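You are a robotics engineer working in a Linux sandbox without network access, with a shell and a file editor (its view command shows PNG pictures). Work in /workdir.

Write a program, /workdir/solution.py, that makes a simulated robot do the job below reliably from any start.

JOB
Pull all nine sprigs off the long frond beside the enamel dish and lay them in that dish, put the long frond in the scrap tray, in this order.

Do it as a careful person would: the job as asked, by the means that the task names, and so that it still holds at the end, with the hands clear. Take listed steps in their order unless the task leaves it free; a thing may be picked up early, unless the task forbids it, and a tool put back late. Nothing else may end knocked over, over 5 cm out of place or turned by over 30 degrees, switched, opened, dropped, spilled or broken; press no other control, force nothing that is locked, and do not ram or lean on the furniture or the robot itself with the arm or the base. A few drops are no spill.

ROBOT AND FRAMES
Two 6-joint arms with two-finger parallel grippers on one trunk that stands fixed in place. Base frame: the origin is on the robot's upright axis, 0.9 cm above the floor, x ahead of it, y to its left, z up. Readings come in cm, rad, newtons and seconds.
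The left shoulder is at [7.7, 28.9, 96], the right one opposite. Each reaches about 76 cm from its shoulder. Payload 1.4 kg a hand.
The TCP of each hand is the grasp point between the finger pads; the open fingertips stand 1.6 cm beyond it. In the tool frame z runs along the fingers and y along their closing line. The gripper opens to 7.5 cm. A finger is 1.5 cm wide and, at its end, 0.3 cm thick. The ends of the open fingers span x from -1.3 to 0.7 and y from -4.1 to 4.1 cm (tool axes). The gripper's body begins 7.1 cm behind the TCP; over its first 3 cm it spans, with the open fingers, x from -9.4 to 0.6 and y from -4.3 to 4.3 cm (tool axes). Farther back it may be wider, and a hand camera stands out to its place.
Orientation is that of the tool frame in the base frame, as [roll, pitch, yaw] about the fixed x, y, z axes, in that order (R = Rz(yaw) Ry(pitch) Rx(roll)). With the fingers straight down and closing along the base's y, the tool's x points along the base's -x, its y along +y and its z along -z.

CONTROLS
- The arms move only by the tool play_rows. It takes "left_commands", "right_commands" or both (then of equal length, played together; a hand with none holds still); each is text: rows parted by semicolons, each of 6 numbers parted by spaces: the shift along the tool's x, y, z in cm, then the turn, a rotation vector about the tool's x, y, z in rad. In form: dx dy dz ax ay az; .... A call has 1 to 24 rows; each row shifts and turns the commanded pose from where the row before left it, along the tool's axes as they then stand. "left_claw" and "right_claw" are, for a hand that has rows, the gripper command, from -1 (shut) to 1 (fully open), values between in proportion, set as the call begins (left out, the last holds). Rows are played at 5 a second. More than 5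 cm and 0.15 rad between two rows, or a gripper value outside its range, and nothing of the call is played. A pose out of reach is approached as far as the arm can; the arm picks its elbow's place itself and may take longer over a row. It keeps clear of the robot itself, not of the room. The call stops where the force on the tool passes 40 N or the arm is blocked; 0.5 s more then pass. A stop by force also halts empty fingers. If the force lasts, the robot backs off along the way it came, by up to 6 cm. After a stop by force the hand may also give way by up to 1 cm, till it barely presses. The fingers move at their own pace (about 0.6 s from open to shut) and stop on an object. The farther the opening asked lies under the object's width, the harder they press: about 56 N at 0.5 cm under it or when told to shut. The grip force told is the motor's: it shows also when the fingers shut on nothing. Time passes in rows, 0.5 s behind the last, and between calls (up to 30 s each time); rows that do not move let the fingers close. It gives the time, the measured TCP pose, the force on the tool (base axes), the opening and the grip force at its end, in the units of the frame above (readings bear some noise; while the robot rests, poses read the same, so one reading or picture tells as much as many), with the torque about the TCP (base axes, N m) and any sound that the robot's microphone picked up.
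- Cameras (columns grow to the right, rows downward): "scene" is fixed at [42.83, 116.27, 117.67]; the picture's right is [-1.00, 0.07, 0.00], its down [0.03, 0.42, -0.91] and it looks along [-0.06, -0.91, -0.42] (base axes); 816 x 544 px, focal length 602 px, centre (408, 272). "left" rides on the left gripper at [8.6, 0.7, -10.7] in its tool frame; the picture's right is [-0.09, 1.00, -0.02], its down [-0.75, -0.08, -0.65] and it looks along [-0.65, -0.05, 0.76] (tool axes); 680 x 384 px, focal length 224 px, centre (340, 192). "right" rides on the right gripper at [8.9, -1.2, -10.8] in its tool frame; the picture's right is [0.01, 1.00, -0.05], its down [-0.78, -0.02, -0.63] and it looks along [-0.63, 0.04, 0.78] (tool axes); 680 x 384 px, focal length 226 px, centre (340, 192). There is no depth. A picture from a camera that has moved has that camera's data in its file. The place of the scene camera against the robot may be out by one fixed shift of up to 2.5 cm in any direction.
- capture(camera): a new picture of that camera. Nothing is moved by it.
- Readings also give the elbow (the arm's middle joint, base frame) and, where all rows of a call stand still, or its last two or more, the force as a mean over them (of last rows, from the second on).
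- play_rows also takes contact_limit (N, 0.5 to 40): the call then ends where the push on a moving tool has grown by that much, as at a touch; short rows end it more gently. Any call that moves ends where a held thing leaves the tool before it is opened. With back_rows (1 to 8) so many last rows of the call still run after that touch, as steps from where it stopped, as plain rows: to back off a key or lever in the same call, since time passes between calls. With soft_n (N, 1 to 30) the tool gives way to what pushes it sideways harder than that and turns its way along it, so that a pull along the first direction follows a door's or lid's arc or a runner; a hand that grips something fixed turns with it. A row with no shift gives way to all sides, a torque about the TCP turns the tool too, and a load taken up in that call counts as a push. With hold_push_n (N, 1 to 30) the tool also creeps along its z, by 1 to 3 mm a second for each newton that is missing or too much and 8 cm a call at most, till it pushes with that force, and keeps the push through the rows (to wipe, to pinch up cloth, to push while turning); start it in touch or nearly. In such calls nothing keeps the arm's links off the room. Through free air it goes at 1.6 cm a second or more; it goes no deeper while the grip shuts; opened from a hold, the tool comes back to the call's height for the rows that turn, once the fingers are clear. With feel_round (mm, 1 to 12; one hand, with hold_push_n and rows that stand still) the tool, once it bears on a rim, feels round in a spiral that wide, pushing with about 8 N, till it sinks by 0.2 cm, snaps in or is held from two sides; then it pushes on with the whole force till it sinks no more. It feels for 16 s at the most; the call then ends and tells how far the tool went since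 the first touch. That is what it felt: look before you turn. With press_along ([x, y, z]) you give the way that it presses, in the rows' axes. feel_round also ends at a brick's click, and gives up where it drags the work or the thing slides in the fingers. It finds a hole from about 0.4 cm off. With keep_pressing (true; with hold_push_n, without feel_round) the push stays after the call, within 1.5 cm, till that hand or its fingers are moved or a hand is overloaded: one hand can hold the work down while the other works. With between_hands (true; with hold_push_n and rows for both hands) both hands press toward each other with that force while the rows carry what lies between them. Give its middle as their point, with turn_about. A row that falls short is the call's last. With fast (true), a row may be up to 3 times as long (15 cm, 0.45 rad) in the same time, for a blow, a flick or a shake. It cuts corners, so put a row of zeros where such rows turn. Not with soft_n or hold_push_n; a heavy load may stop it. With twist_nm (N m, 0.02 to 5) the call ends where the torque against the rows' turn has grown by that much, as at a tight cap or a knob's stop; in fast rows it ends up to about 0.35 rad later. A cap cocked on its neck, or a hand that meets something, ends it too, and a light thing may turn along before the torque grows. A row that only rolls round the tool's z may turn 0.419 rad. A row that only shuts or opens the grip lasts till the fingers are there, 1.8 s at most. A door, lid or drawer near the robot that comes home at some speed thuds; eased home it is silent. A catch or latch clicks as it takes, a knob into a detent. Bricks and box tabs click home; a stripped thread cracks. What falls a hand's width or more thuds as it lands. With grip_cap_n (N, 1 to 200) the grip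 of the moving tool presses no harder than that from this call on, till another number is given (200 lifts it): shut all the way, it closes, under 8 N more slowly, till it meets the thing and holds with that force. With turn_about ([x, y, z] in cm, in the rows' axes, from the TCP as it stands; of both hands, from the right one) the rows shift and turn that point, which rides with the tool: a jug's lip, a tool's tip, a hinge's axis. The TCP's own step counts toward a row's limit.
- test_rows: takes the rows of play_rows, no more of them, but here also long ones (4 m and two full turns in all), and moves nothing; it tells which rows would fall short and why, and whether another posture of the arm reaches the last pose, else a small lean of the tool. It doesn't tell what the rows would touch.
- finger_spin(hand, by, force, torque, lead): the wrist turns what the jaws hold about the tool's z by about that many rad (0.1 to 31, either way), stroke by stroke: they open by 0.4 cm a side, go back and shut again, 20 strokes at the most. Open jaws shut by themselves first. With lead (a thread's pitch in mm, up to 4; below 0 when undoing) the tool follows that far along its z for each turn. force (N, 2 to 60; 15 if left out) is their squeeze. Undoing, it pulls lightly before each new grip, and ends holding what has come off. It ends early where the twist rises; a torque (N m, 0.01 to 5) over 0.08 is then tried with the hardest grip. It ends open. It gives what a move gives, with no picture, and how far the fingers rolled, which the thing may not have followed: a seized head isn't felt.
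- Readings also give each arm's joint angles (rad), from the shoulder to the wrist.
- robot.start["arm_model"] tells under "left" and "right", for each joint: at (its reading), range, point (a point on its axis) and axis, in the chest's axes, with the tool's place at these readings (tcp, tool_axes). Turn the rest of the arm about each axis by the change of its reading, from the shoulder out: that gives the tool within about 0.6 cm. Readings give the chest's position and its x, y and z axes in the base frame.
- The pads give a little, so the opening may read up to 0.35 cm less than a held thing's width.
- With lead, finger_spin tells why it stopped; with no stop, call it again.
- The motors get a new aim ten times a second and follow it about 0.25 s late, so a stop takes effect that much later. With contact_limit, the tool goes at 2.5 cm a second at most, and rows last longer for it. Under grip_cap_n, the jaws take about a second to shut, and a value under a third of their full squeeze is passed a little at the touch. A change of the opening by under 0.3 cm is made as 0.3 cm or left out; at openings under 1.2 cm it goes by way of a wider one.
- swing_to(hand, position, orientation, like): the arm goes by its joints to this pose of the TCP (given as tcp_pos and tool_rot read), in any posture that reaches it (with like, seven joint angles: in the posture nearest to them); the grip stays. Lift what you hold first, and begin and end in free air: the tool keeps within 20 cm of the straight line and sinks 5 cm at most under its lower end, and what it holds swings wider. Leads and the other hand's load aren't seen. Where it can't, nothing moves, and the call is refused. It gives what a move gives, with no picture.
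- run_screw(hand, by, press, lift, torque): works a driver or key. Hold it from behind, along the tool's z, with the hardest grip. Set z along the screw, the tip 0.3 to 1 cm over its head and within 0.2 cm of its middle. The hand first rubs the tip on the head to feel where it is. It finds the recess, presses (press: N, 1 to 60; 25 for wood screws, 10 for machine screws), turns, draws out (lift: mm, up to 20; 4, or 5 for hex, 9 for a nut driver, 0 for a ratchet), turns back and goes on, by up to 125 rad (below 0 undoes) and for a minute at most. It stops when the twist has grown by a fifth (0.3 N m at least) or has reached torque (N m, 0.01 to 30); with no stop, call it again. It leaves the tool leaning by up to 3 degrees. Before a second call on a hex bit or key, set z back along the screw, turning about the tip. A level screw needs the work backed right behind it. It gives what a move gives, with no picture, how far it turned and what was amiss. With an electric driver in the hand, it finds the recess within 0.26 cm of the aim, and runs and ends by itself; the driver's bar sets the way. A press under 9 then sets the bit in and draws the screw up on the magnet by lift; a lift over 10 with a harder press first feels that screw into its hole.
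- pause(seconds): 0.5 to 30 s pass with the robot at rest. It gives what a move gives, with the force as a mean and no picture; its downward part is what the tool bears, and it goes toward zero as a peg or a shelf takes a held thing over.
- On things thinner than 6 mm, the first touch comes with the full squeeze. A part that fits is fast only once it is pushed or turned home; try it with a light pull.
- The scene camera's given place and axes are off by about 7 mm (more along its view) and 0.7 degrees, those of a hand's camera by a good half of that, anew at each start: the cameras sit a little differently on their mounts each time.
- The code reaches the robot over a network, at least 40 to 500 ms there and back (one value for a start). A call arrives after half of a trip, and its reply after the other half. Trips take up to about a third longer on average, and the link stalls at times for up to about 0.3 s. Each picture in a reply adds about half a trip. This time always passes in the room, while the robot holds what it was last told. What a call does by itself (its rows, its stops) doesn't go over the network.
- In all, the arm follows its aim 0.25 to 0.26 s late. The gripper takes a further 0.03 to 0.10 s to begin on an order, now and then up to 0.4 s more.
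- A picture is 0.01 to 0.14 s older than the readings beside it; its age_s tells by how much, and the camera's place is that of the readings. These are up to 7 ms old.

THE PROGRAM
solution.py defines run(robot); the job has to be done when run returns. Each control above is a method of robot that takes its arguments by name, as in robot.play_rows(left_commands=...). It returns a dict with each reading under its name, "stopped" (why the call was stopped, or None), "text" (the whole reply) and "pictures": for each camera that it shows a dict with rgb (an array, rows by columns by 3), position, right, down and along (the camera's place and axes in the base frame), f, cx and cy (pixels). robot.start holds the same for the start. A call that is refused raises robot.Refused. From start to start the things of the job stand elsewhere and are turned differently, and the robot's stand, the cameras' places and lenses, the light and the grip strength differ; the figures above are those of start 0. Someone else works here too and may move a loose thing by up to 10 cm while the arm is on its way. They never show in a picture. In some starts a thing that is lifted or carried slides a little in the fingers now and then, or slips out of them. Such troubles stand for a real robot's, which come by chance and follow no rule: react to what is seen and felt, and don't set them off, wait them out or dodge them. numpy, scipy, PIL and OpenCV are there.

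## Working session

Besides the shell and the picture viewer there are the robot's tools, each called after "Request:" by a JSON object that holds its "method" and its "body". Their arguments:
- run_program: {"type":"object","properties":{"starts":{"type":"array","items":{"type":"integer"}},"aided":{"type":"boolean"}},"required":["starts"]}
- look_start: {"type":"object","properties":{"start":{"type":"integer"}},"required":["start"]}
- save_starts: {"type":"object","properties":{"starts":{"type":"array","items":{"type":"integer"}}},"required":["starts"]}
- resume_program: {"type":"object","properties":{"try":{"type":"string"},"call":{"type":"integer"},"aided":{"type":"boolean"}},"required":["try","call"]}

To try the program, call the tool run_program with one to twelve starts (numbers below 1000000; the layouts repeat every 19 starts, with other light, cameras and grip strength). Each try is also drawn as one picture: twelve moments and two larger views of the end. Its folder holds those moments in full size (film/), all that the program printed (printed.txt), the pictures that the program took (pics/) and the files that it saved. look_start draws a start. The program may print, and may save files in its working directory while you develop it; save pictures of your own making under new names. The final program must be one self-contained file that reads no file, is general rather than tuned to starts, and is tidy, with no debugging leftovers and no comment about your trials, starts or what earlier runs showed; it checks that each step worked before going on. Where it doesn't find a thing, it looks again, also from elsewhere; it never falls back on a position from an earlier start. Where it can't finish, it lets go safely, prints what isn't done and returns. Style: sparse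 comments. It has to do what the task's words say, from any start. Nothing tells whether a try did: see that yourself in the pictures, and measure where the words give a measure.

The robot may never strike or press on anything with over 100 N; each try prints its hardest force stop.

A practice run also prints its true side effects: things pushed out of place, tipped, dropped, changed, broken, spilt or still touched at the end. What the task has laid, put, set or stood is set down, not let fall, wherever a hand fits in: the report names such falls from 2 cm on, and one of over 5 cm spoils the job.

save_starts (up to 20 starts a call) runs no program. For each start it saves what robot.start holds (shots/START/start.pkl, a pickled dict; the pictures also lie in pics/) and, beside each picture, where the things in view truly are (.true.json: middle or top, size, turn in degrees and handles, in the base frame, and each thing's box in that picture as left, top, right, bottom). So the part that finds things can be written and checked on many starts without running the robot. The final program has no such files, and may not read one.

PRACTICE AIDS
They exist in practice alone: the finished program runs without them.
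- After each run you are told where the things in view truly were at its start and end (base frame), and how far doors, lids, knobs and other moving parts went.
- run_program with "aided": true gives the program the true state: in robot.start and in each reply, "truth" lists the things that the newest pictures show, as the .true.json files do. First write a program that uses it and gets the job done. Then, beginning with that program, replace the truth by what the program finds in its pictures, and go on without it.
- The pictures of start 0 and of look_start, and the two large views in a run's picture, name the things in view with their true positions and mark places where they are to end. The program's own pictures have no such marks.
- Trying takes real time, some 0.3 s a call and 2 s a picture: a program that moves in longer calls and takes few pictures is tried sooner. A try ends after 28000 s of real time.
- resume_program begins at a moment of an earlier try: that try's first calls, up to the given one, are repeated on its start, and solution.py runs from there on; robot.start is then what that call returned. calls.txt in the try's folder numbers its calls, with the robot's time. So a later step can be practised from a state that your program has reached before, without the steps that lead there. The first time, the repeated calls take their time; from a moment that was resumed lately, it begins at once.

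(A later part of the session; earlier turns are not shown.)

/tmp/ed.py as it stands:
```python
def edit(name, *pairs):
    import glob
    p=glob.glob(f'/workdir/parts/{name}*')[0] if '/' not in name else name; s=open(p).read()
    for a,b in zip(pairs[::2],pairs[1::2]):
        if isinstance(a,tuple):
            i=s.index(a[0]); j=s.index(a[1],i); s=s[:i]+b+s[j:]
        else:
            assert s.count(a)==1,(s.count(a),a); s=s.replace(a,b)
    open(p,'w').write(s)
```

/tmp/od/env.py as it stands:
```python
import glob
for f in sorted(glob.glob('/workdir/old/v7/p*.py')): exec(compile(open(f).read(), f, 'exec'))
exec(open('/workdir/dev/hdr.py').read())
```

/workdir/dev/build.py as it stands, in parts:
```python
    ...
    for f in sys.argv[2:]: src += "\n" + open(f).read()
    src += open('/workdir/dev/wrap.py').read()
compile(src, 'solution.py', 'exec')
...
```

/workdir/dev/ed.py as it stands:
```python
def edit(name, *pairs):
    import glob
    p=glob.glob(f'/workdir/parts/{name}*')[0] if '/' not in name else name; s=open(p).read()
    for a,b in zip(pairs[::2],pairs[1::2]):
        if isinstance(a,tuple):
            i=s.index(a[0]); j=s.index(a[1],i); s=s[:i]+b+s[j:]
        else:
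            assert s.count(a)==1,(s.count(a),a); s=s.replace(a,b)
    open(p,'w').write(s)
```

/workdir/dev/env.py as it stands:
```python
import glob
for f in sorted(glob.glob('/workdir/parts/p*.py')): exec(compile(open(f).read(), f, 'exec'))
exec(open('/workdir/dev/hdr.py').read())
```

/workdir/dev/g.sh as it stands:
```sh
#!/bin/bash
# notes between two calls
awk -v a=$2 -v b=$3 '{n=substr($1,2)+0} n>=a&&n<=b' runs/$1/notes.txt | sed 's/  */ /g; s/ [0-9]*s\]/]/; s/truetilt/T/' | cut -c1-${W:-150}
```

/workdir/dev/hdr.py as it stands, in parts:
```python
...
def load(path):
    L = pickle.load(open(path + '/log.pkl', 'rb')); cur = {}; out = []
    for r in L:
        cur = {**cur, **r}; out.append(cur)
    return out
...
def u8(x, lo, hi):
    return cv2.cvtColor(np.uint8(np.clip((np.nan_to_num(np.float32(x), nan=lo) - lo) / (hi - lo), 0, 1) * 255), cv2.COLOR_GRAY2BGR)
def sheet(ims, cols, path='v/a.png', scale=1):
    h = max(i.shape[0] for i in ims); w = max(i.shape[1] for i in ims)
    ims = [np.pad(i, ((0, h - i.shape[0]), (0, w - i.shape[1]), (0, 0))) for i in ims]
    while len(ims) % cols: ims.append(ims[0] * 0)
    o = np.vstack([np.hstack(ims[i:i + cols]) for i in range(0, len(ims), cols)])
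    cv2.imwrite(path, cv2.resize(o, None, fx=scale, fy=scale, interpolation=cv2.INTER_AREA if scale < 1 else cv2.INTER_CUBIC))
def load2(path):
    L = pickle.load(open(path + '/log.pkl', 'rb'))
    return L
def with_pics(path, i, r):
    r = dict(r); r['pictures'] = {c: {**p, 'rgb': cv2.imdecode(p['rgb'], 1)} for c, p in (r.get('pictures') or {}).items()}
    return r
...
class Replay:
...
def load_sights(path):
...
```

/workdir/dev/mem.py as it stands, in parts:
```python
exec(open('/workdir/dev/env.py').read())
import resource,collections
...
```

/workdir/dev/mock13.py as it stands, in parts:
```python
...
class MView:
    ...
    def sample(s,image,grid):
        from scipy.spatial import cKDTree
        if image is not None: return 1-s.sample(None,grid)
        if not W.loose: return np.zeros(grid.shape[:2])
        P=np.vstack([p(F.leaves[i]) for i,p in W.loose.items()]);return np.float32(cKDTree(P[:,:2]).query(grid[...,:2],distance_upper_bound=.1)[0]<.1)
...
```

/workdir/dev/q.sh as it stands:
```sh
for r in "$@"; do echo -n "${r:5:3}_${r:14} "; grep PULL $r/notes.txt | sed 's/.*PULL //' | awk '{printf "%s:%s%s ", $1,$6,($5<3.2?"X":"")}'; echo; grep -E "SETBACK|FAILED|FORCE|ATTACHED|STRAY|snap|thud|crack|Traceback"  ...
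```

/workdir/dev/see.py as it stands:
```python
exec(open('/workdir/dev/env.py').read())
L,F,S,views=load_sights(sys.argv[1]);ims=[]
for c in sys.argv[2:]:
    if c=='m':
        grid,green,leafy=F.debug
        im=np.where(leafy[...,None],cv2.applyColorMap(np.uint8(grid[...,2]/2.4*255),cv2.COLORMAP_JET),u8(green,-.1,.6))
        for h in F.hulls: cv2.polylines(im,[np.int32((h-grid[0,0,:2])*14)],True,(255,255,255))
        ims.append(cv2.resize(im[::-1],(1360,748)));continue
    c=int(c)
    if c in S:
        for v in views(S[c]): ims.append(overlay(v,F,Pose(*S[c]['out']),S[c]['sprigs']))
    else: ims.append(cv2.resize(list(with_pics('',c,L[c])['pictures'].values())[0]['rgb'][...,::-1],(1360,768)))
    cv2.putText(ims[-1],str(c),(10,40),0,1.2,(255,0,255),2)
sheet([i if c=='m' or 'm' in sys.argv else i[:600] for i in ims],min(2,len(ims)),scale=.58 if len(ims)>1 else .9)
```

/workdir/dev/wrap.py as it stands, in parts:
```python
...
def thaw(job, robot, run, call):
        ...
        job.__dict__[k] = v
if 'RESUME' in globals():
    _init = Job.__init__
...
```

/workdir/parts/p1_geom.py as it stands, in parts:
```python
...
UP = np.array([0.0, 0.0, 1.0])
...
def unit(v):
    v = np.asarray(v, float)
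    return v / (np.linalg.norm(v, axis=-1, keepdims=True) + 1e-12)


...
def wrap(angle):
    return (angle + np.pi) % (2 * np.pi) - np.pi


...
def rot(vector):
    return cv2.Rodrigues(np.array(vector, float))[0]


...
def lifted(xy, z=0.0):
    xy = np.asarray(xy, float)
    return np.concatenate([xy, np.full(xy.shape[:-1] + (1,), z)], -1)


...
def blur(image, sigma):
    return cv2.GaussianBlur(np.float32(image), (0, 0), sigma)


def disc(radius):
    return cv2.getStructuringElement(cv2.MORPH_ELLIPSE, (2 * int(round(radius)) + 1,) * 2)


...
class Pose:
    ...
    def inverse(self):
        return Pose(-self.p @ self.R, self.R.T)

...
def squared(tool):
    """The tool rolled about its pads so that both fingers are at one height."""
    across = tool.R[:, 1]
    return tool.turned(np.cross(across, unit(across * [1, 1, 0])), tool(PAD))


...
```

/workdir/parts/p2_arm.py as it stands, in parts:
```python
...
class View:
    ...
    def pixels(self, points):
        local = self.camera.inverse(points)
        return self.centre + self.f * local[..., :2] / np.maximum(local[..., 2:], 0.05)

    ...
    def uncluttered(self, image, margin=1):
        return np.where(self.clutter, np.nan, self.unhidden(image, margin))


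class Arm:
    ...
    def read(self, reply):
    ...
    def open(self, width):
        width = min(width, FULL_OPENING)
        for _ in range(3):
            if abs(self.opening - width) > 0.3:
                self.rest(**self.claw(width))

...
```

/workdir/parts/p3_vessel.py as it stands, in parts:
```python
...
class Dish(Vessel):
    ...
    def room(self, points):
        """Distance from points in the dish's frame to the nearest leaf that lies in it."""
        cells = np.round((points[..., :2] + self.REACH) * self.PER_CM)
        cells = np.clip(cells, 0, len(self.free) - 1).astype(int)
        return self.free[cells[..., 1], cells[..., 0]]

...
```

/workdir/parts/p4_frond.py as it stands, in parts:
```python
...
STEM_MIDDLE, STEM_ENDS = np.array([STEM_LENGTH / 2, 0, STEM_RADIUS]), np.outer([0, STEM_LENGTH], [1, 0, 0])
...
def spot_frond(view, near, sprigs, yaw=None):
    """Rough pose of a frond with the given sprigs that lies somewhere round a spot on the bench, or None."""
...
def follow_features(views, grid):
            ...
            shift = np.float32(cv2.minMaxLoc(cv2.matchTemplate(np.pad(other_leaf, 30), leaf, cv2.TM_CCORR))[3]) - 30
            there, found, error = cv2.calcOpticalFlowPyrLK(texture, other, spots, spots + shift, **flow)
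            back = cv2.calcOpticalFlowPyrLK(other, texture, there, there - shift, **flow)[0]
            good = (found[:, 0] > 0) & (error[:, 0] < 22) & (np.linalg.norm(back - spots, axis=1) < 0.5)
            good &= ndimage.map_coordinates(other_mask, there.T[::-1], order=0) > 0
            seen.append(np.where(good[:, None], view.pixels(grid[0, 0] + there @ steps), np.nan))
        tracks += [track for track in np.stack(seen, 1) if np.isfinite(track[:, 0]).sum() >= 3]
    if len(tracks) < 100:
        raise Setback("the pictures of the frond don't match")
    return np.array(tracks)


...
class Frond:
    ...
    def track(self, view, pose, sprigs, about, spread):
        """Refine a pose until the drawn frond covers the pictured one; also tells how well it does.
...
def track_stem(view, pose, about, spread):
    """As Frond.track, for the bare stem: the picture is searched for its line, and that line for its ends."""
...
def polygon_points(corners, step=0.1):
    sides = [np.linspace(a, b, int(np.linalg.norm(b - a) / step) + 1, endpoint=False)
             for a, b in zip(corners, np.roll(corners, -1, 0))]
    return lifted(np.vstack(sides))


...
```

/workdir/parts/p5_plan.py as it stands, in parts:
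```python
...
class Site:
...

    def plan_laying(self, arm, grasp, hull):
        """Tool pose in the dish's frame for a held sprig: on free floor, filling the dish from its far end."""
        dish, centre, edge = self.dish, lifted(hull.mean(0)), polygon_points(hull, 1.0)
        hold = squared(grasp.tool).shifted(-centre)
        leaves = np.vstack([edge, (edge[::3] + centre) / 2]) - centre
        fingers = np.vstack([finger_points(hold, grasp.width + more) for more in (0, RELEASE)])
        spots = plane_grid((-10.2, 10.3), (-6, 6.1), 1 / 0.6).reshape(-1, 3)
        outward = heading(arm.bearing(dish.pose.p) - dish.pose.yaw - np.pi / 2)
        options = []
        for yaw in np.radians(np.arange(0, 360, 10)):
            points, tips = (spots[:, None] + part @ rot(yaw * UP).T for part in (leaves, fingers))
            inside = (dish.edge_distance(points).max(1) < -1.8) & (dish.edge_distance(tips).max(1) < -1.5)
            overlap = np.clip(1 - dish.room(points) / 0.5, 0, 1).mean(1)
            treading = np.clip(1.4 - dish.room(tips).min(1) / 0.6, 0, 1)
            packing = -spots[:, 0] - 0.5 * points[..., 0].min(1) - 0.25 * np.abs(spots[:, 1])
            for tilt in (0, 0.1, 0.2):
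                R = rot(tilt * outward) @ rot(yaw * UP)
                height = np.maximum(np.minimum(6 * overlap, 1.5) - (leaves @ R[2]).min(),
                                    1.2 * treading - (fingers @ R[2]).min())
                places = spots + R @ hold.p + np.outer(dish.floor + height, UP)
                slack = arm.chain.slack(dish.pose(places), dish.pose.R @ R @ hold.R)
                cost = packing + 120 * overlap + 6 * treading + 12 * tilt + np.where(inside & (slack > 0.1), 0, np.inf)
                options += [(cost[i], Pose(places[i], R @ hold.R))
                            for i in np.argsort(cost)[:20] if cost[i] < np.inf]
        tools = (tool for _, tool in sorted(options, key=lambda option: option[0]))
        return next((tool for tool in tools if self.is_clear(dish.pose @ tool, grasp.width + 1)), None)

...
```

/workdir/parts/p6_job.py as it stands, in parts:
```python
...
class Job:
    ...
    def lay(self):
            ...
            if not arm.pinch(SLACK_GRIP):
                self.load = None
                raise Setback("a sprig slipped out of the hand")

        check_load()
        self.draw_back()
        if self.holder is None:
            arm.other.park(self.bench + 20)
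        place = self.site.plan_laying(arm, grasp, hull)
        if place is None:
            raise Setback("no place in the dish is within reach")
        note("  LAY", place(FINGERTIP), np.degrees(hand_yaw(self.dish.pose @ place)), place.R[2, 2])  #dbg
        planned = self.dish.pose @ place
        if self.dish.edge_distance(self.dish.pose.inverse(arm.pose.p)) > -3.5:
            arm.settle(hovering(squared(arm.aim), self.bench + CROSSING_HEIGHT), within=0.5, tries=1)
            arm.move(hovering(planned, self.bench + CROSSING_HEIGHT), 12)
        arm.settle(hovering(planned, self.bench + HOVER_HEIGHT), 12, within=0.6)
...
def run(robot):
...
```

```bash
cd /workdir && cat > dev/t104.py <<'EOF'
import sys
exec(open(f'/workdir/dev/{sys.argv[1]}.py').read())
STATE={}
def truth_error(*a,**k): return ''
try: run(Replay('runs/079_start168',60))
except (Done,AssertionError): pass
L,F,S,views=load_sights('runs/079_start168')
for c,s in S.items():
    if not s['sprigs']: print(c,F.track(views(s)[0],Pose(*s['pose']),[],s['about'],s['spread'])[1])
EOF
python3 dev/t104.py env13 > /tmp/o1 & python3 dev/t104.py env > /tmp/o2; wait; diff /tmp/o1 /tmp/o2; wc -l /tmp/o2; grep -a -B5 -A3 SETBACK runs/079_start172/notes.txt | sed 's/  */ /g; s/ [0-9]*s\]/]/' | cut -c1-150; for s in 169 173 174 175 185; do grep -a -B5 "SETBACK" runs/079_start$s/notes.txt | sed 's/  */ /g; s/ [0-9]*s\]/]/' | cut -c1-110; done
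```

```text
47 /tmp/o2
[604] MEET left [] cost 0.8 at [-22.5 -3. 4.85] 62.8 tips [16.5 -0.28 -0.36] 176.49 [-0.27 0.39] w 0.6 2.4
[609] stem [ 0.06 0.33 -0. 0. 0.04 0. ] [ 1.6 32.8] [33.0]
[609] sight 0.79 x [0. 0. 0.] [0. 0. 0.] tilt [-1.8 0.5]
[611] stem [-0.54 0.45 0. -0. -0. 0.01] [17.8 32.4] [33.0]
[611] sight 0.4 x [0. 0. 0.] [0. 0. 0.] tilt [-1.8 0.4]
[611] SETBACK the frond isn't where it was expected
[611] == take_stem_over
[611] MEET left [] cost 0.8 at [-22.5 -3. 5.2] 62.8 tips [16.5 -0.28 -0.36] 176.49 [-0.27 0.39] w 0.6 2.4
[614] stem [-0.24 0.41 -0. 0. 0. -0. ] [ 1.6 32.8] [33.0]
[614] sight 0.8 x [0. 0. 0.] [0. 0. 0.] tilt [-0.3 -0.1]
[616] stem [-3.07 0.05 0. 0. -0. 0.01] [19.6 32.8] [33.0]
[616] sight 0.26 x [0. 0. 0.] [0. 0. 0.] tilt [-0.3 0. ]
[616] SETBACK the frond isn't where it was expected
[616] == take_stem_over
[620] stem [ 0.14 1.52 -0. -0. -0. -0.09] [ 0. 22.4] []
[620] sight 0.15 x [0. 0. 0.] [0. 0. 0.] tilt [ 0.3 -0.1]
[665] line_up 0.0 [ 0.03 0. -0.12] [ 0.2 -0.7 -0.2]
[670] SHORT stopped in row 1 (left hand): the held thing left the tool; the commanded pose is now the measured
[678] SHORT stopped in row 1 (left hand): the held thing left the tool; the commanded pose is now the measured
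[685] HEARD play_rows heard: pop
[714] PULL 0 140 4.9 4.23 2.7 1 1
[715] SETBACK no sprig came away in the fingers
[443] sight 0.92 x [-0.02 0.08 -0.17] [-0.2 -0.3 -0.1] tilt [1.3 0.5]
[443] line_up 0.0 [ 0.03 0.1 -0.25] [-0.6 -0.3 0.1]
[448] SHORT stopped in row 1 (left hand): the held thing left the tool; the commanded pose is now the measured
[454] HEARD play_rows heard: pop
[490] PULL 2 109 5.0 4.62 2.78 1 1
[491] SETBACK no sprig came away in the fingers
[267] sight 0.91 x [ 0.12 -0. -0.06] [ 0. -0.1 0.4] tilt [0.5 0. ]
[267] line_up 0.0 [-0.13 -0.09 -0.01] [ 0.4 -0.5 0.3]
[272] SHORT stopped in row 1 (left hand): the held thing left the tool; the commanded pose is now the measured
[290] HEARD play_rows heard: pop
[320] PULL 5 -110 4.5 4.12 2.61 3 1
[321] SETBACK no sprig came away in the fingers
[479] line_up 0.0 [ 0.45 -0.67 -1.1 ] [-0.6 0.9 0.5]
[483] sight 0.88 x [-0.33 0.36 -0.06] [-0.2 0.5 -0.3] tilt [-1.6 0.5]
[483] line_up 0.0 [ 0.36 -0.11 0.08] [-0.6 -0.2 -0.5]
[512] HEARD play_rows heard: pop
[554] PULL 2 108 5.0 4.56 2.74 4 1
[555] SETBACK no sprig came away in the fingers
[596] line_up 3.6 [ 0.97 -0.38 -0.99] [ 0.3 -1.8 -1.1]
[601] sight 0.84 x [ 0.03 -0.24 -0.26] [-1. -0.3 0.5] tilt [1.1 0.4]
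[601] line_up 0.0 [ 0.15 -0.02 -0.24] [0.4 0.5 0.2]
[605] HEARD play_rows heard: pop
[648] PULL 1 -105 5.2 2.55 2.55 0 1
[649] SETBACK no sprig came away in the fingers
```

```bash
cd /workdir && for s in 169 173 175; do grep -a "== gather\|== take_stem" runs/079_start$s/notes.txt | head -2; ls runs/079_start$s/film | tail -4; done; grep -a "LAY\|release\|PULL" runs/079_start173/notes.txt | tail -8| cut -c1-120;  grep -a "LAY\|release\|PULL" runs/079_start175/notes.txt | tail -8| cut -c1-120
```

```text
[717 985s] == gather
[722 995s] == take_stem_over
08_641s.png
09_793s.png
10_926s.png
11_1061s.png
[683 983s] == gather
[685 986s] == take_stem_over
08_654s.png
09_807s.png
10_946s.png
11_1068s.png
[684 1222s] == gather
[686 1224s] == take_stem_over
08_805s.png
09_995s.png
10_1163s.png
11_1322s.png
[427 604s]    release [0.08 0.16 0.16] 4.45
[490 691s]    PULL 2 109 5.0 4.62 2.78 1 1
[594 848s]    PULL 1 -105 5.1 4.5 4.51 2 1
[601 860s]   LAY [-7.72 -4.67  1.17] -92.92 -0.82
[612 874s]    release [0.09 0.04 0.23] 4.51
[660 949s]    PULL 0 105 5.0 4.34 4.37 2 1
[667 962s]   LAY [ 9.66 -4.2   1.85] -31.51 -0.94
[679 978s]    release [0.36 0.02 0.5 ] 4.37
[458 823s]    release [-0.31  0.1   0.1 ] 4.25
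[554 979s]    PULL 2 108 5.0 4.56 2.74 4 1
[599 1061s]    PULL 1 -108 5.1 4.56 4.58 2 1
[606 1076s]   LAY [ 8.14 -4.4   1.97] -17.82 -0.85
[618 1094s]    release [ 0.1  -0.13  0.54] 4.58
[665 1184s]    PULL 0 104 5.1 4.61 4.61 2 1
[672 1199s]   LAY [-6.9   4.35  0.89] 27.82 -0.95
[680 1215s]    release [ 0.41 -0.2   0.91] 4.61
```

```bash
cd /workdir && cat > dev/t105.py <<'EOF'
exec(open('/workdir/dev/env.py').read())
ims=[]
for a in sys.argv[1:]:
    r,cs=a.split(':');L=load2('runs/'+r.replace('_','_start'))
    for c in cs.split(','):
        c=int(c)
        while not L[c].get('pictures'): c+=1
        p=list(with_pics('',c,L[c])['pictures'].values())[0]['rgb'][...,::-1].copy()
        p=cv2.resize(p[40:330,170:600],None,fx=1.25,fy=1.25);cv2.putText(p,f'{r} {c}',(5,20),0,.6,(255,0,255),2);ims.append(p)
sheet(ims,3)
EOF
python3 dev/t105.py 079_169:719 079_173:618,684 079_175:557,685 079_174:640
```

```text
(no output)
```

View /workdir/v/a.png

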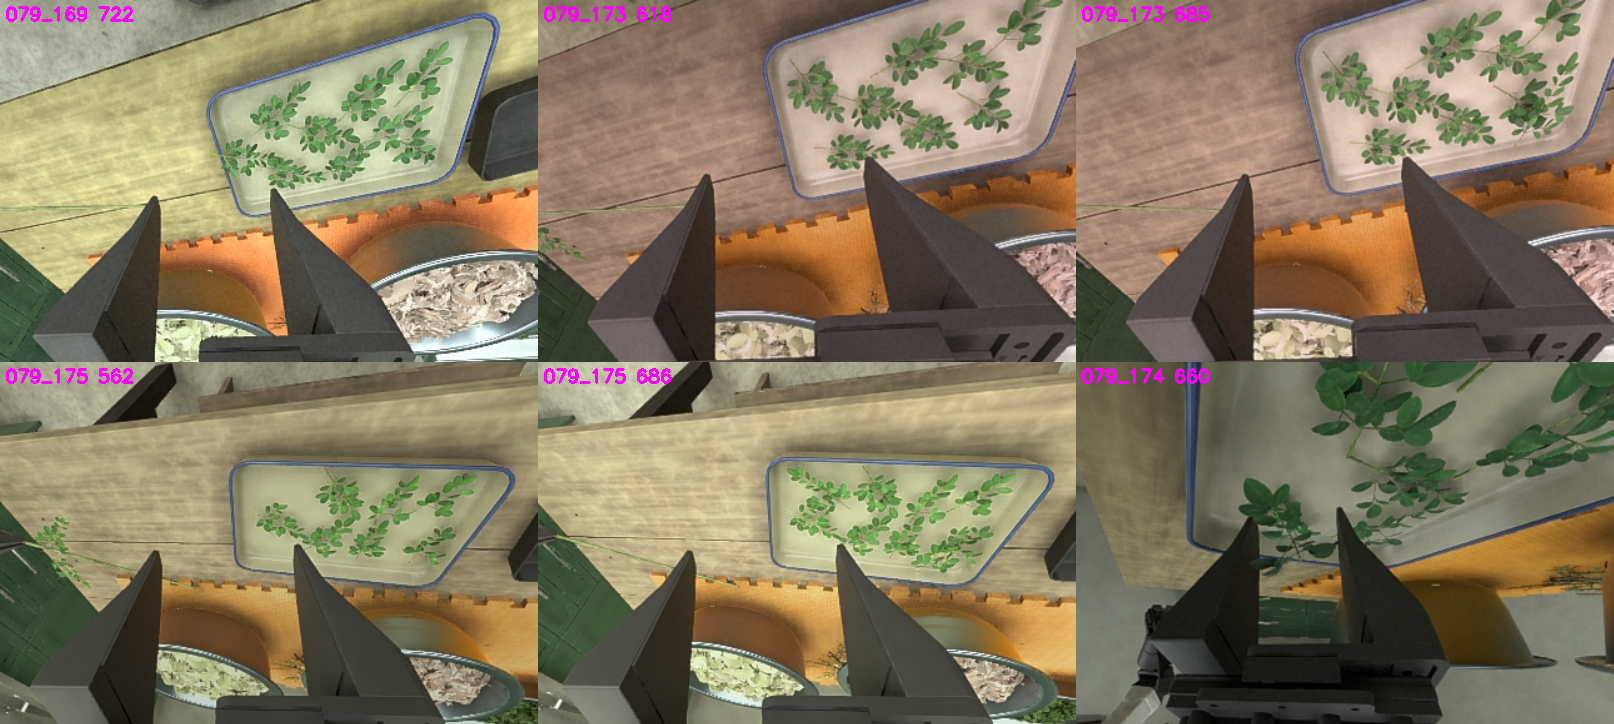

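```bash
cd /workdir && grep -n "class Dish" -A62 parts/p3*.py; grep -n "thaw" dev/*.py | head -5 | cut -c1-250
```

```text
123:class Dish(Vessel):
124-    """Known by its blue rim."""
125-
126-    PER_CM, REACH = 5, 24
127-
128-    def __init__(self):
129-        super().__init__((14.35, 9.85), 2.4, 2.9)
130-        self.grid = plane_grid(*[(-self.REACH, self.REACH)] * 2, self.PER_CM, self.floor + SPRIG_HEIGHT / 2)
131-        self.leafy = np.zeros(self.grid.shape[:2], bool)
132-        self.free = np.full(self.leafy.shape, 99.0)
133-
134-    def take_stock(self, view):
135-        """Note where leaves lie in the dish."""
136-        leaf, light = (view.sample(view.unhidden(image), self.pose(self.grid)) for image in (view.leaf, view.light))
137-        inside = self.edge_distance(self.grid) < -0.8
138-        darker = light < np.percentile(np.nan_to_num(light[inside]), 90) - 0.15
139-        self.leafy = np.where(np.isnan(leaf), self.leafy, darker & (leaf > 0.22)) & inside
140-        covered = cv2.morphologyEx(np.uint8(self.leafy), cv2.MORPH_OPEN, disc(1))
141-        covered = cv2.morphologyEx(covered, cv2.MORPH_CLOSE, disc(7))
142-        self.free = np.minimum(cv2.distanceTransform(1 - covered, cv2.DIST_L2, 5) / self.PER_CM, 99)
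143-
144-    def room(self, points):
145-        """Distance from points in the dish's frame to the nearest leaf that lies in it."""
146-        cells = np.round((points[..., :2] + self.REACH) * self.PER_CM)
147-        cells = np.clip(cells, 0, len(self.free) - 1).astype(int)
148-        return self.free[cells[..., 1], cells[..., 0]]
149-
150-    def mark_clutter(self, view):
151-        rays = view.rays(np.dstack(np.indices(view.leaf.shape)[::-1])) @ self.pose.R
152-        camera = self.pose.inverse(view.camera.p)
153-        slopes = rays[..., :2] / np.maximum(-rays[..., 2:], 0.2)
154-        room = self.room(camera[:2] + slopes * (camera[2] - self.grid[0, 0, 2]))
155-        view.clutter = room < 0.6 + 0.7 * np.linalg.norm(slopes, axis=-1)
156-
157-    def rim(self, view):
158-        ridge = cv2.morphologyEx(view.blue, cv2.MORPH_TOPHAT, disc(9))
159-        return view.unhidden(np.minimum(ridge / 0.1, (view.blue + 0.2) / 0.1), 3)
160-
161-    def evidence(self, view, grid):
162-        bold = cv2.dilate(np.uint8(self.rim(view) > 1.8), disc(1))
163-        return blur(np.nan_to_num(view.sample(bold, grid + self.height * UP)), 1.5)
164-
165-    def template(self, xy):
166-        distance = np.abs(self.edge_distance(xy))
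167-        return (distance < 0.6) - 0.2 * ((distance > 2) & (distance < 4))
168-
169-    def edge_response(self, view, lines):
170-        return view.sample(self.rim(view), lines)
171-
172-
173-class Tray(Vessel):
174-    """Known by its dark grey shape on the bench."""
175-
176-    def __init__(self):
177-        super().__init__((18.87, 5.87), 1.5, 3.5)
178-
179-    def evidence(self, view, grid):
180-        signs = (0.85 - view.light) / 0.4, (view.blue + 0.17) / 0.1, (0.2 - view.green) / 0.1
181-        grey = np.where(view.near_hand, np.nan, np.clip(signs, 0, 1).prod(0))
182-        return view.sample(grey, grid + self.height / 2 * UP) - 0.5
183-
184-    def template(self, xy):
185-        distance = self.edge_distance(xy)
dev/t47.py:4:thaw(job,None,sys.argv[1],int(sys.argv[2]))
dev/t48.py:9:        try: thaw(job,None,run[5:],c)
dev/t49.py:4:job=Job(type('R',(),{'start':pickle.load(open('/workdir/shots/0/start.pkl','rb'))}));thaw(job,None,run,c+int(sys.argv[3]))
dev/wrap.py:17:def thaw(job, robot, run, call):
dev/wrap.py:29:        _init(self, type('R', (), {'start': pickle.load(open('/workdir/shots/0/start.pkl', 'rb'))})); thaw(self, robot, *RESUME)
```

```bash
cd /workdir && head -4 dev/t47.py | cut -c1-250; cat > dev/t106.py <<'EOF'
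exec(open('/workdir/dev/env.py').read())
w=open('/workdir/dev/wrap.py').read();exec(w[w.index('def thaw'):w.index("if 'RESUME'")])
job=Job(type('R',(),{'start':pickle.load(open('/workdir/shots/0/start.pkl','rb'))}));ims=[]
for a in sys.argv[1:]:
    r,k=a.split(':');run=r.replace('_','_start')
    cs=[int(l.split()[0][1:]) for l in open(f'runs/{run}/notes.txt') if '== lay' in l]
    for c in cs[-int(k):]:
        thaw(job,None,run,c);arm,grasp,hull=job.load;D=job.dish
        im=u8(D.free,0,3)
        cv2.polylines(im,[np.int32((D.edge[:,:2]+24)*5)],True,(255,0,0))
        im=cv2.resize(im,None,fx=2,fy=2,interpolation=0);o=[]
        for col,kw in (((0,0,255),(8,)),((0,200,0),(len(job.attached),))):
            t=job.site.plan_laying(arm,grasp,hull,*kw)
            P=(t@squared(grasp.tool).inverse)(polygon_points(hull,.3))
            cv2.polylines(im,[np.int32((P[:,:2]+24)*10)],True,col,1);o.append(round(np.clip(1-D.room(P)/.5,0,1).mean(),2))
        im=im[130:350,85:395].copy();cv2.putText(im,f'{r} {len(job.attached)} {o[0]} {o[1]}',(5,14),0,.45,(255,0,255),1);ims.append(im)
sheet(ims,5)
EOF
cat > /tmp/e6.py <<'EOF'
exec(open('/workdir/dev/ed.py').read())
edit('p5','''    def plan_laying(self, arm, grasp, hull):
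        """Tool pose in the dish's frame for a held sprig: on free floor, filling the dish from its far end."""''',
'''    def plan_laying(self, arm, grasp, hull, to_come):
        """Tool pose in the dish's frame for a held sprig: on free floor, leaving the near end to those to come."""''',
'''            packing = -spots[:, 0] - 0.5 * points[..., 0].min(1) - 0.25 * np.abs(spots[:, 1])
''','''            packing = -spots[:, 0] - 0.5 * points[..., 0].min(1) - 0.25 * np.abs(spots[:, 1])
            packing *= min(0.1 + 0.3 * to_come, 1)
''')
edit('p6','plan_laying(arm, grasp, hull)','plan_laying(arm, grasp, hull, len(self.attached))')
EOF
python3 /tmp/e6.py; python3 dev/t106.py 079_173:3 079_175:3 079_174:3 079_168:3 079_171:3
```

```text
import sys
G={'__name__':'solution'}; exec(open('/workdir/solution.py').read(), G); globals().update({k:v for k,v in G.items() if k[0]!='_'})
job=Job(type('R',(),{'start':pickle.load(open('/workdir/shots/0/start.pkl','rb'))}))
thaw(job,None,sys.argv[1],int(sys.argv[2]))
```

View /workdir/v/a.png

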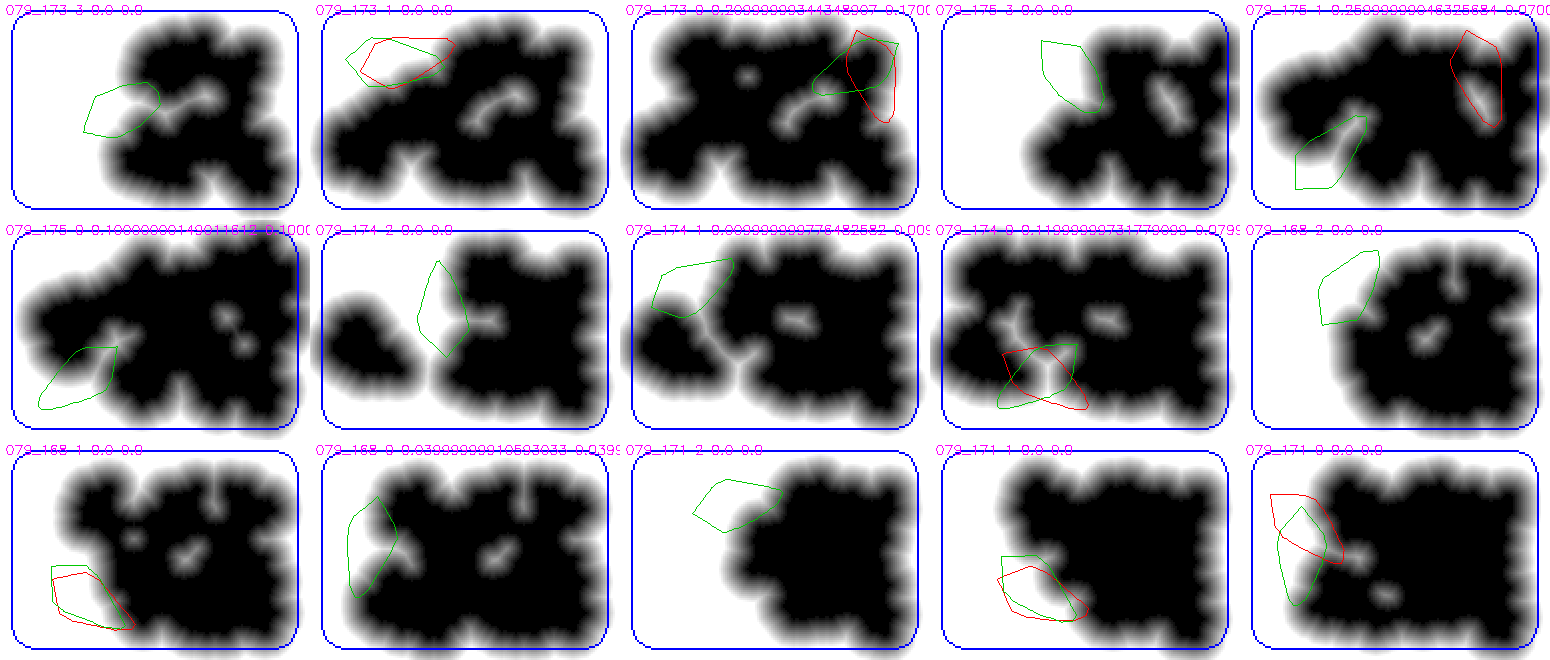

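```bash
cd /workdir && cat > /tmp/e7.py <<'EOF'
exec(open('/workdir/dev/ed.py').read())
edit('p5','min(0.1 + 0.3 * to_come, 1)','min(0.1 + 0.6 * to_come, 1)',
'''        leaves = np.vstack([edge, (edge[::3] + centre) / 2]) - centre
''','''        leaves, core = np.vstack([edge, (edge[::3] + centre) / 2]) - centre, (edge[::2] - centre) / 3
''',
'''            points, tips = (spots[:, None] + part @ rot(yaw * UP).T for part in (leaves, fingers))
''','''            points, middle, tips = (spots[:, None] + part @ rot(yaw * UP).T for part in (leaves, core, fingers))
''',
'''            packing *= min(0.1 + 0.6 * to_come, 1)
''','''            packing = packing * min(0.1 + 0.6 * to_come, 1) + 60 * (dish.room(middle) < 0.2).mean(1)
''')
EOF
python3 /tmp/e7.py; sed -i 's/round(np.clip(1-D.room(P)\/.5,0,1).mean(),2)/round(float(np.clip(1-D.room(P)\/.5,0,1).mean()),2)/' dev/t106.py; python3 dev/t106.py 079_173:1 079_175:2 079_174:1 079_185:1 072_157:1 072_162:1 072_156:1 079_186:1 079_183:1
```

```text
(no output)
```

View /workdir/v/a.png

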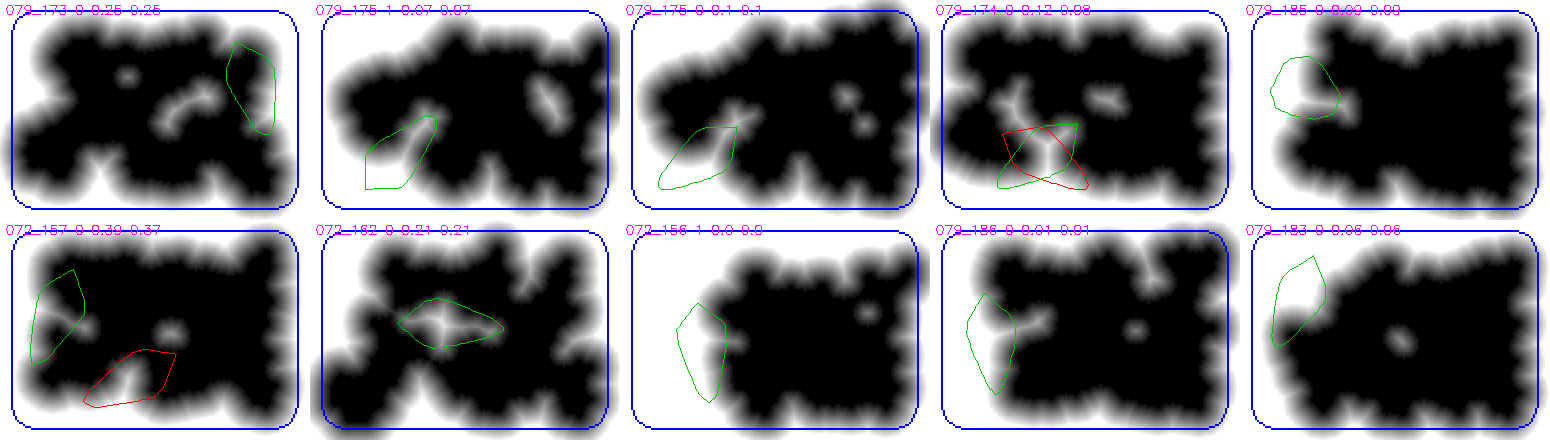

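```bash
cd /workdir && W=140 bash dev/g.sh 079_start172 620 640; python3 dev/see.py runs/079_start172 611 620
```

```text
[620] stem [ 0.14 1.52 -0. -0. -0. -0.09] [ 0. 22.4] []
[620] sight 0.15 x [0. 0. 0.] [0. 0. 0.] tilt [ 0.3 -0.1]
[620] stem [ 0.14 1.52 -0. -0. -0. -0.09] [ 0. 22.4] []
[620] sight 0.15 x [0. 0. 0.] [0. 0. 0.] tilt [ 0.3 -0.1]
[620] MEET left [] cost 0.8 at [-22.5 -3. 5.2] 62.8 tips [16.5 -0.28 -0.36] 176.49 [-0.27 0.39] w 0.6 2.4
[624] stem [ 0.01 -0.19 0. 0. -0. -0. ] [ 2.4 32.8] [33.0]
[624] sight 0.78 x [0. 0. 0.] [0. 0. 0.] tilt [0.6 0.4]
[626] stem [-0.14 -0.04 0. 0. -0. 0.02] [22.2 32.8] [33.0]
[626] sight 0.76 x [0. 0. 0.] [0. 0. 0.] tilt [0.8 0.4]
[629] stem [ 0. 0.45 -0. -0. -0. -0.01] [10.4 24.2] []
[629] sight 0.63 x [0. 0. 0.] [0. 0. 0.] tilt [0.7 0.4]
[629] line_up 3.6 [-0.02 0.39 0.1 ] [-0.8 0.3 -0.6]
[634] stem [0. 0. 0. 0. 0. 0.] [13.4 25.2] []
[634] sight 0.6 x [0. 0. 0.] [0. 0. 0.] tilt [0.7 0.4]
[634] line_up 0.0 [-0.12 -0.03 0.01] [-0.6 0.1 -0.2]
[637] width 0.64
```

View /workdir/v/a.png

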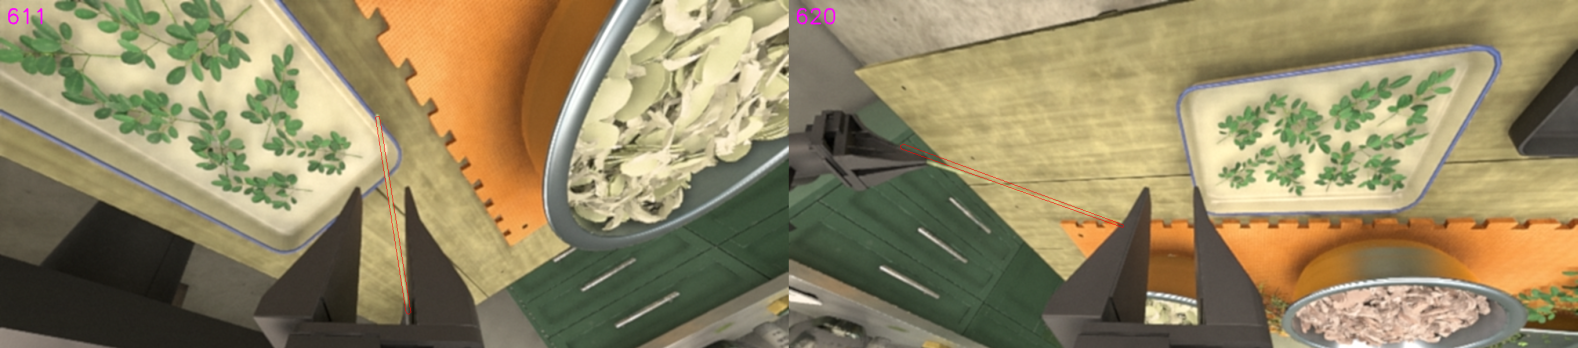

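```bash
cd /workdir && cat > dev/t107.py <<'EOF'
exec(open('/workdir/dev/env.py').read())
ims=[]
for a in sys.argv[1:]:
    r,cs=a.split(':');L,F,S,views=load_sights('runs/'+r.replace('_','_start'))
    for c in cs.split(','):
        v=views(S[int(c)])[0]
        lt=cv2.morphologyEx(blur(v.light,.8),cv2.MORPH_TOPHAT,disc(9))
        for im in (v.rgb[...,::-1],u8(v.green,-.05,.2),u8(np.nan_to_num(v.uncluttered(v.stalk,2),nan=.3),0,1),u8(lt,0,.5)):
            ims.append(cv2.resize(im[0:300,260:420],None,fx=1.25,fy=1.25))
sheet(ims,8)
EOF
python3 dev/t107.py 079_172:611,616,629,634
```

```text
(no output)
```

View /workdir/v/a.png

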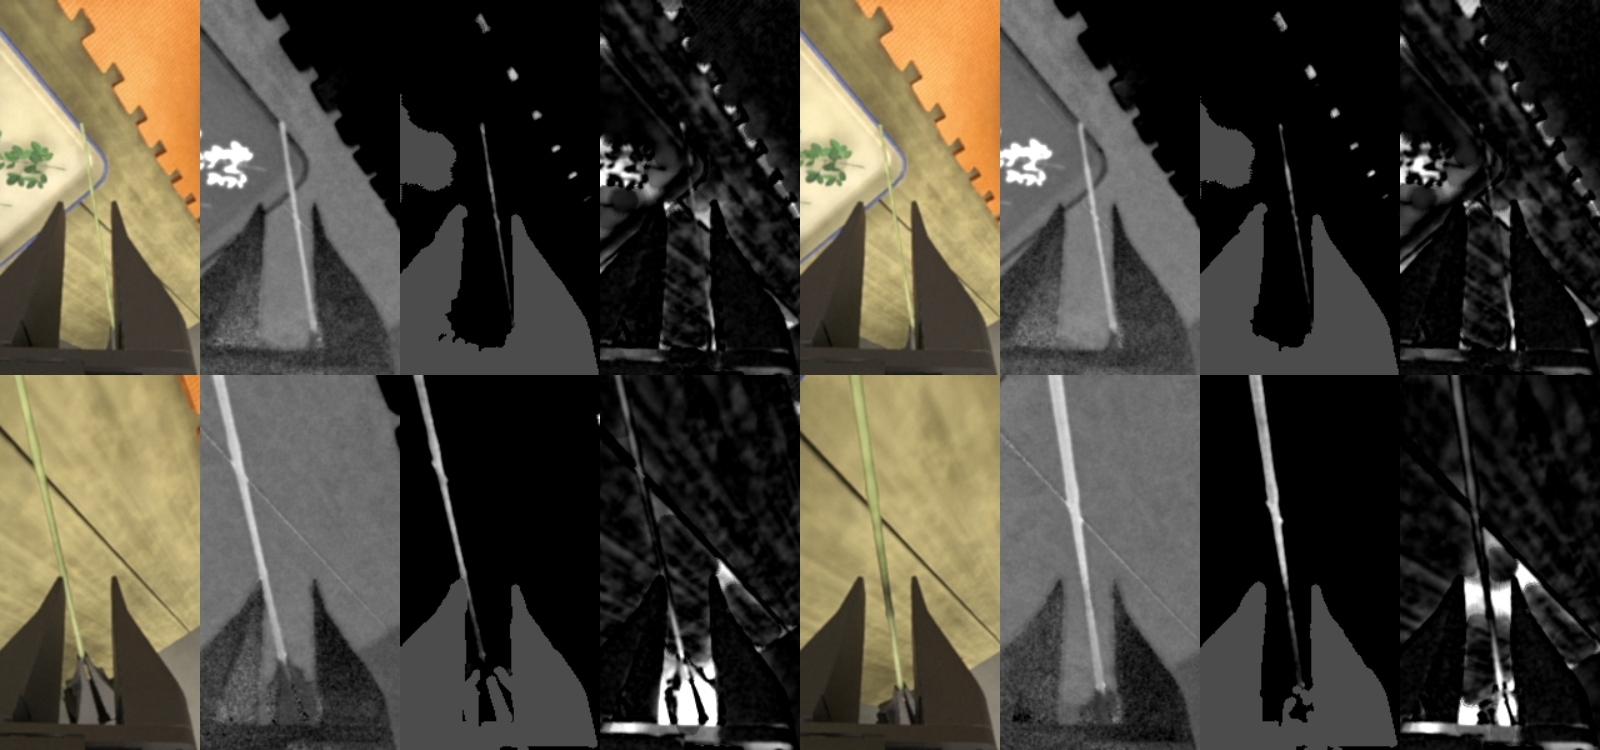

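```bash
cd /workdir && cat > dev/t108.py <<'EOF'
exec(open('/workdir/dev/env.py').read())
import os
out=[]
for run in sys.argv[2:]:
    if not os.path.exists(run+'/sights.pkl'): continue
    try: L,F,S,views=load_sights(run)
    except Exception: continue
    o=[]
    for c,s in S.items():
        if s['sprigs']: continue
        v=views(s)[0];ridge=cv2.morphologyEx(blur(v.green,.8),cv2.MORPH_TOPHAT,disc(9))
        P=Pose(*s['out']);ax=lifted(np.outer(np.arange(3,32,.2),[1,0]),.3);n=unit(np.cross([1,0,0],P.inverse(v.camera.p)))
        g=v.sample(v.uncluttered(ridge,2),P(ax+np.arange(-3,3.01,.1)[:,None,None]*n))
        on=np.nanmax(g[28:33],0);off=np.r_[g[:22],g[39:]]
        o.append((np.median(ridge),np.nanpercentile(on,30),np.nanmedian(off),np.nanpercentile(off,90),s['likeness']))
        out.append((run,c,s,{k:getattr(v,k) for k in('picture','camera','tool','opening','clutter')}))
    if o:
        o=np.array(o)*1000;print(run[5:],'noise',o[:,0].round().astype(int),'on',np.nan_to_num(o[:,1]).round().astype(int),'off90',int(np.nanmedian(o[:,3])))
EOF
python3 -W ignore dev/t108.py a runs/079* > /tmp/o1 & python3 -W ignore dev/t108.py b runs/072* runs/071* > /tmp/o2; wait; cat /tmp/o1 /tmp/o2 | sed 's/  */ /g; s/start//'
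```

```text
079_168 noise [ 8 10 10 10 8 8 10 9 9 9 10] on [149 124 147 147 122 153 123 153 153 158 130] off90 21
079_169 noise [10 10 10 10 11 10 12 11 11 10 10 10] on [106 80 106 124 74 112 92 118 107 120 114 135] off90 16
079_170 noise [6 6 5 5 5 6 6 7 6 6 5 5 7] on [185 143 182 185 186 87 193 136 120 170 126 134 146] off90 59
079_171 noise [13 12 11 11 11 12 12 15 15 15 13 14 13 14] on [183 129 170 159 166 101 186 110 183 174 168 170 177 147] off90 20
079_172 noise [4 5 4 4 5 4 5 4 5 4 4 5 4 4 5] on [ 74 56 60 55 7 72 54 76 53 32 71 64 61 55 118] off90 11
079_173 noise [ 9 12 11 13 12 12 10 10 12 12 10 10 10 11] on [161 124 141 164 162 156 98 162 129 182 154 159 152 138] off90 19
079_174 noise [ 7 7 8 8 8 7 9 8 8 10] on [123 94 119 117 77 121 94 122 117 124] off90 17
079_175 noise [4 3 3 3 3 4 4 5 4 4 4 5] on [144 101 131 136 142 81 139 103 140 148 141 112] off90 15
079_183 noise [7 7 6 6 7 7 9 8 7 7 8] on [101 80 94 94 63 95 82 104 94 99 124] off90 14
079_185 noise [12 13 13 14 12 12 11 14 13 13 12 13 13] on [ 97 80 96 109 105 85 105 85 114 109 106 104 125] off90 28
079_186 noise [5 5 5 5 5 4 6 5 5 5 5] on [155 122 157 148 114 160 105 163 154 162 133] off90 11
072_156 noise [6 7 6 6 7 7 9 7 7 6] on [122 87 115 112 63 114 79 157 163 134] off90 29
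072_157 noise [ 8 11 10 10 9 8 11 9 9 10 9] on [152 122 161 171 103 162 129 176 186 195 125] off90 14
072_158 noise [7 9 8 8 7 8 7 7 8 7 8 8 8] on [107 91 111 101 112 105 87 109 85 105 90 85 117] off90 15
072_159 noise [7 9 8 7 7 7 9 7 7 7 7 9 7 7 8] on [162 119 161 157 105 168 121 174 172 159 170 117 175 163 140] off90 12
072_160 noise [4 5 5 4 5 5 6 5 4 6] on [158 116 150 165 112 126 106 139 126 134] off90 38
072_161 noise [6 7 6 6 6 6 8 6 6 6] on [169 115 169 174 139 172 107 179 179 161] off90 15
072_162 noise [6 6 6 6 6 5 7 6 5 6] on [184 149 171 172 139 156 149 181 191 159] off90 14
072_163 noise [5 6 5 6 6 5 6 6 6 6] on [157 122 138 136 113 149 120 149 144 162] off90 10
072_165 noise [6 7 7 7 6 7 6 8 7 6 8] on [146 78 158 145 146 94 142 120 161 155 131] off90 15
072_166 noise [ 9 12 11 10 11 10 12 11 11 10 10 11] on [116 67 128 119 87 95 110 143 136 148 150 105] off90 42
072_167 noise [4 5 4 5] on [131 105 129 127] off90 131
071_141 noise [4 5 5 5 5 4 6 5 5 5 5] on [117 85 112 110 89 109 76 104 107 102 135] off90 8
071_145 noise [5 5 4 5 5 5 6 6 6 5] on [116 91 107 114 73 113 95 119 107 131] off90 11
071_149 noise [ 8 9 11 10 8 8 10 9 8 9 8 8] on [151 107 150 155 116 159 106 172 165 167 170 135] off90 14
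071_151 noise [6 6 5 5 7 6 8 5 5 7] on [173 142 192 192 111 183 93 177 147 122] off90 32
071_152 noise [ 9 8 7 8 7 8 7 11 9 10 10 8] on [141 119 144 146 144 76 133 95 114 140 136 114] off90 18
071_155 noise [4 4 4 4 4 4 6 4 4 4 5] on [ 89 79 90 88 60 88 59 82 85 76 127] off90 10
```

```bash
cd /workdir && cat > dev/t109.py <<'EOF'
exec(open('/workdir/dev/env.py').read())
import os,re
N=[]
def note(*a): N.append(a)
def alt(v):
    ridge=cv2.morphologyEx(blur(v.green,.8),cv2.MORPH_TOPHAT,disc(9))
    v.stalk=np.clip((ridge-.02)/.08,0,1)*(cv2.dilate(v.green,disc(2))<.29)
for run in sys.argv[1:]:
    if not os.path.exists(run+'/sights.pkl'): continue
    L,F,S,views=load_sights(run);o=[]
    for c,s in S.items():
        if s['sprigs']: continue
        v=views(s)[0];a=track_stem(v,Pose(*s['pose']),s['about'],s['spread']);last=(v,v.stalk,s);alt(v);b=track_stem(v,Pose(*s['pose']),s['about'],s['spread'])
        d=np.abs(a[0].inverse(b[0](STEM_ENDS))-STEM_ENDS).max(0)
        if d.max()>.35 or min(a[1],b[1])<.7: o.append(f'{c}:{a[1]:.2f}>{b[1]:.2f}{d.round(1)}')
    v,old,s=last;P=Pose(*s['out']);near=P(STEM_MIDDLE);sc=[]
    for st in (v.stalk,old):
        v.stalk=st;spot_frond(v,near,[],P.yaw);sc.append(N[-1][1])
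        m=np.zeros(st.shape,np.uint8);cv2.line(m,*[tuple(map(int,p)) for p in v.pixels(P(STEM_ENDS))],1,25)
        v.stalk=st*(1-m);spot_frond(v,near,[],P.yaw);sc.append(N[-1][1])
    print(run[5:].replace('start',''),'spot new/false old/false',np.round(sc,2),*o)
EOF
python3 -W ignore dev/t109.py runs/079* runs/069* > /tmp/o1 & python3 -W ignore dev/t109.py runs/072* runs/071* > /tmp/o2; wait; cat /tmp/o1 /tmp/o2 | sed 's/  */ /g; s/spot new.false old.false//'
```

```text
079_168  [0.56 0.09 0.48 0.04]
079_169  [0.63 0.16 0.58 0.14]
079_170  [0.67 0.09 0.61 0.06] 716:0.63>0.74[0. 0. 0.]
079_171  [0.67 0.08 0.63 0.07]
079_172  [0.56 0.08 0.46 0.06] 459:0.56>0.91[0.2 0. 0. ] 461:0.67>1.00[0. 0.1 0. ] 468:0.58>0.92[0. 0.1 0. ] 604:0.00>0.61[2.2 1.7 0. ] 611:0.40>0.96[0.2 0. 0. ] 616:0.26>0.90[3.1 0.1 0. ] 620:0.15>0.40[3.1 0.4 0. ] 629:0.63>0.98[0. 0.1 0. ] 634:0.60>1.00[0. 0.1 0. ]
079_173  [0.52 0.09 0.44 0.05]
079_174  [0.6 0.09 0.52 0.03] 673:0.83>0.96[1.5 0. 0. ]
079_175  [0.66 0.08 0.55 0.07] 686:0.77>0.79[0.4 0.5 0. ]
079_183  [0.62 0.27 0.53 0.28] 734:0.49>0.79[0.1 0.2 0. ]
079_185  [0.64 0.12 0.6 0.11] 714:0.85>0.87[0.4 0. 0. ]
079_186  [0.63 0.16 0.55 0.16]
069_141  [0.67 0.1 0.59 0.07] 618:0.86>0.89[0.9 0. 0. ] 623:0.86>0.91[1.8 0. 0. ]
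069_145  [0.71 0.18 0.61 0.18] 615:0.73>0.77[0.6 0. 0. ]
069_149  [0.64 0.08 0.56 0.04]
069_151  [0.75 0.09 0.65 0.06] 683:0.89>0.91[0.4 0.1 0. ]
069_152  [0.75 0.09 0.65 0.08] 666:0.77>0.81[1.4 0. 0. ] 674:0.82>0.97[1.9 0.1 0. ]
069_154  [0.69 0.1 0.6 0.08] 449:0.61>0.94[1.9 0. 0. ] 668:0.42>0.85[0. 0.2 0. ] 675:0.53>0.98[2.3 1.7 0. ] 680:0.44>0.97[3.1 0. 0. ] 684:0.45>0.84[0.5 0. 0. ] 690:0.47>0.97[2.3 0. 0. ] 694:0.41>0.86[0.8 0. 0. ] 700:0.47>0.95[2.9 0. 0. ] 703:0.37>0.85[2. 0. 0.] 709:0.57>0.97[2.3 0. 0. ]
072_156  [0.71 0.11 0.62 0.08] 752:0.57>0.78[0. 0. 0.]
072_157  [0.72 0.14 0.65 0.12]
072_158  [0.57 0.22 0.45 0.19]
072_159  [0.71 0.09 0.64 0.06]
072_160  [0.65 0.11 0.57 0.11] 663:0.69>0.77[0.2 0. 0. ]
072_161  [0.64 0.09 0.57 0.09] 652:0.93>0.93[0.4 0.1 0.1]
072_162  [0.69 0.14 0.63 0.13] 703:0.80>0.92[1.2 0. 0. ]
072_163  [0.83 0.07 0.77 0.06]Traceback (most recent call last):
  File "/workdir/dev/t109.py", line 10, in <module>
    L,F,S,views=load_sights(run);o=[]
                ~~~~~~~~~~~^^^^^
  File "<string>", line 45, in load_sights
TypeError: cannot unpack non-iterable NoneType object
```

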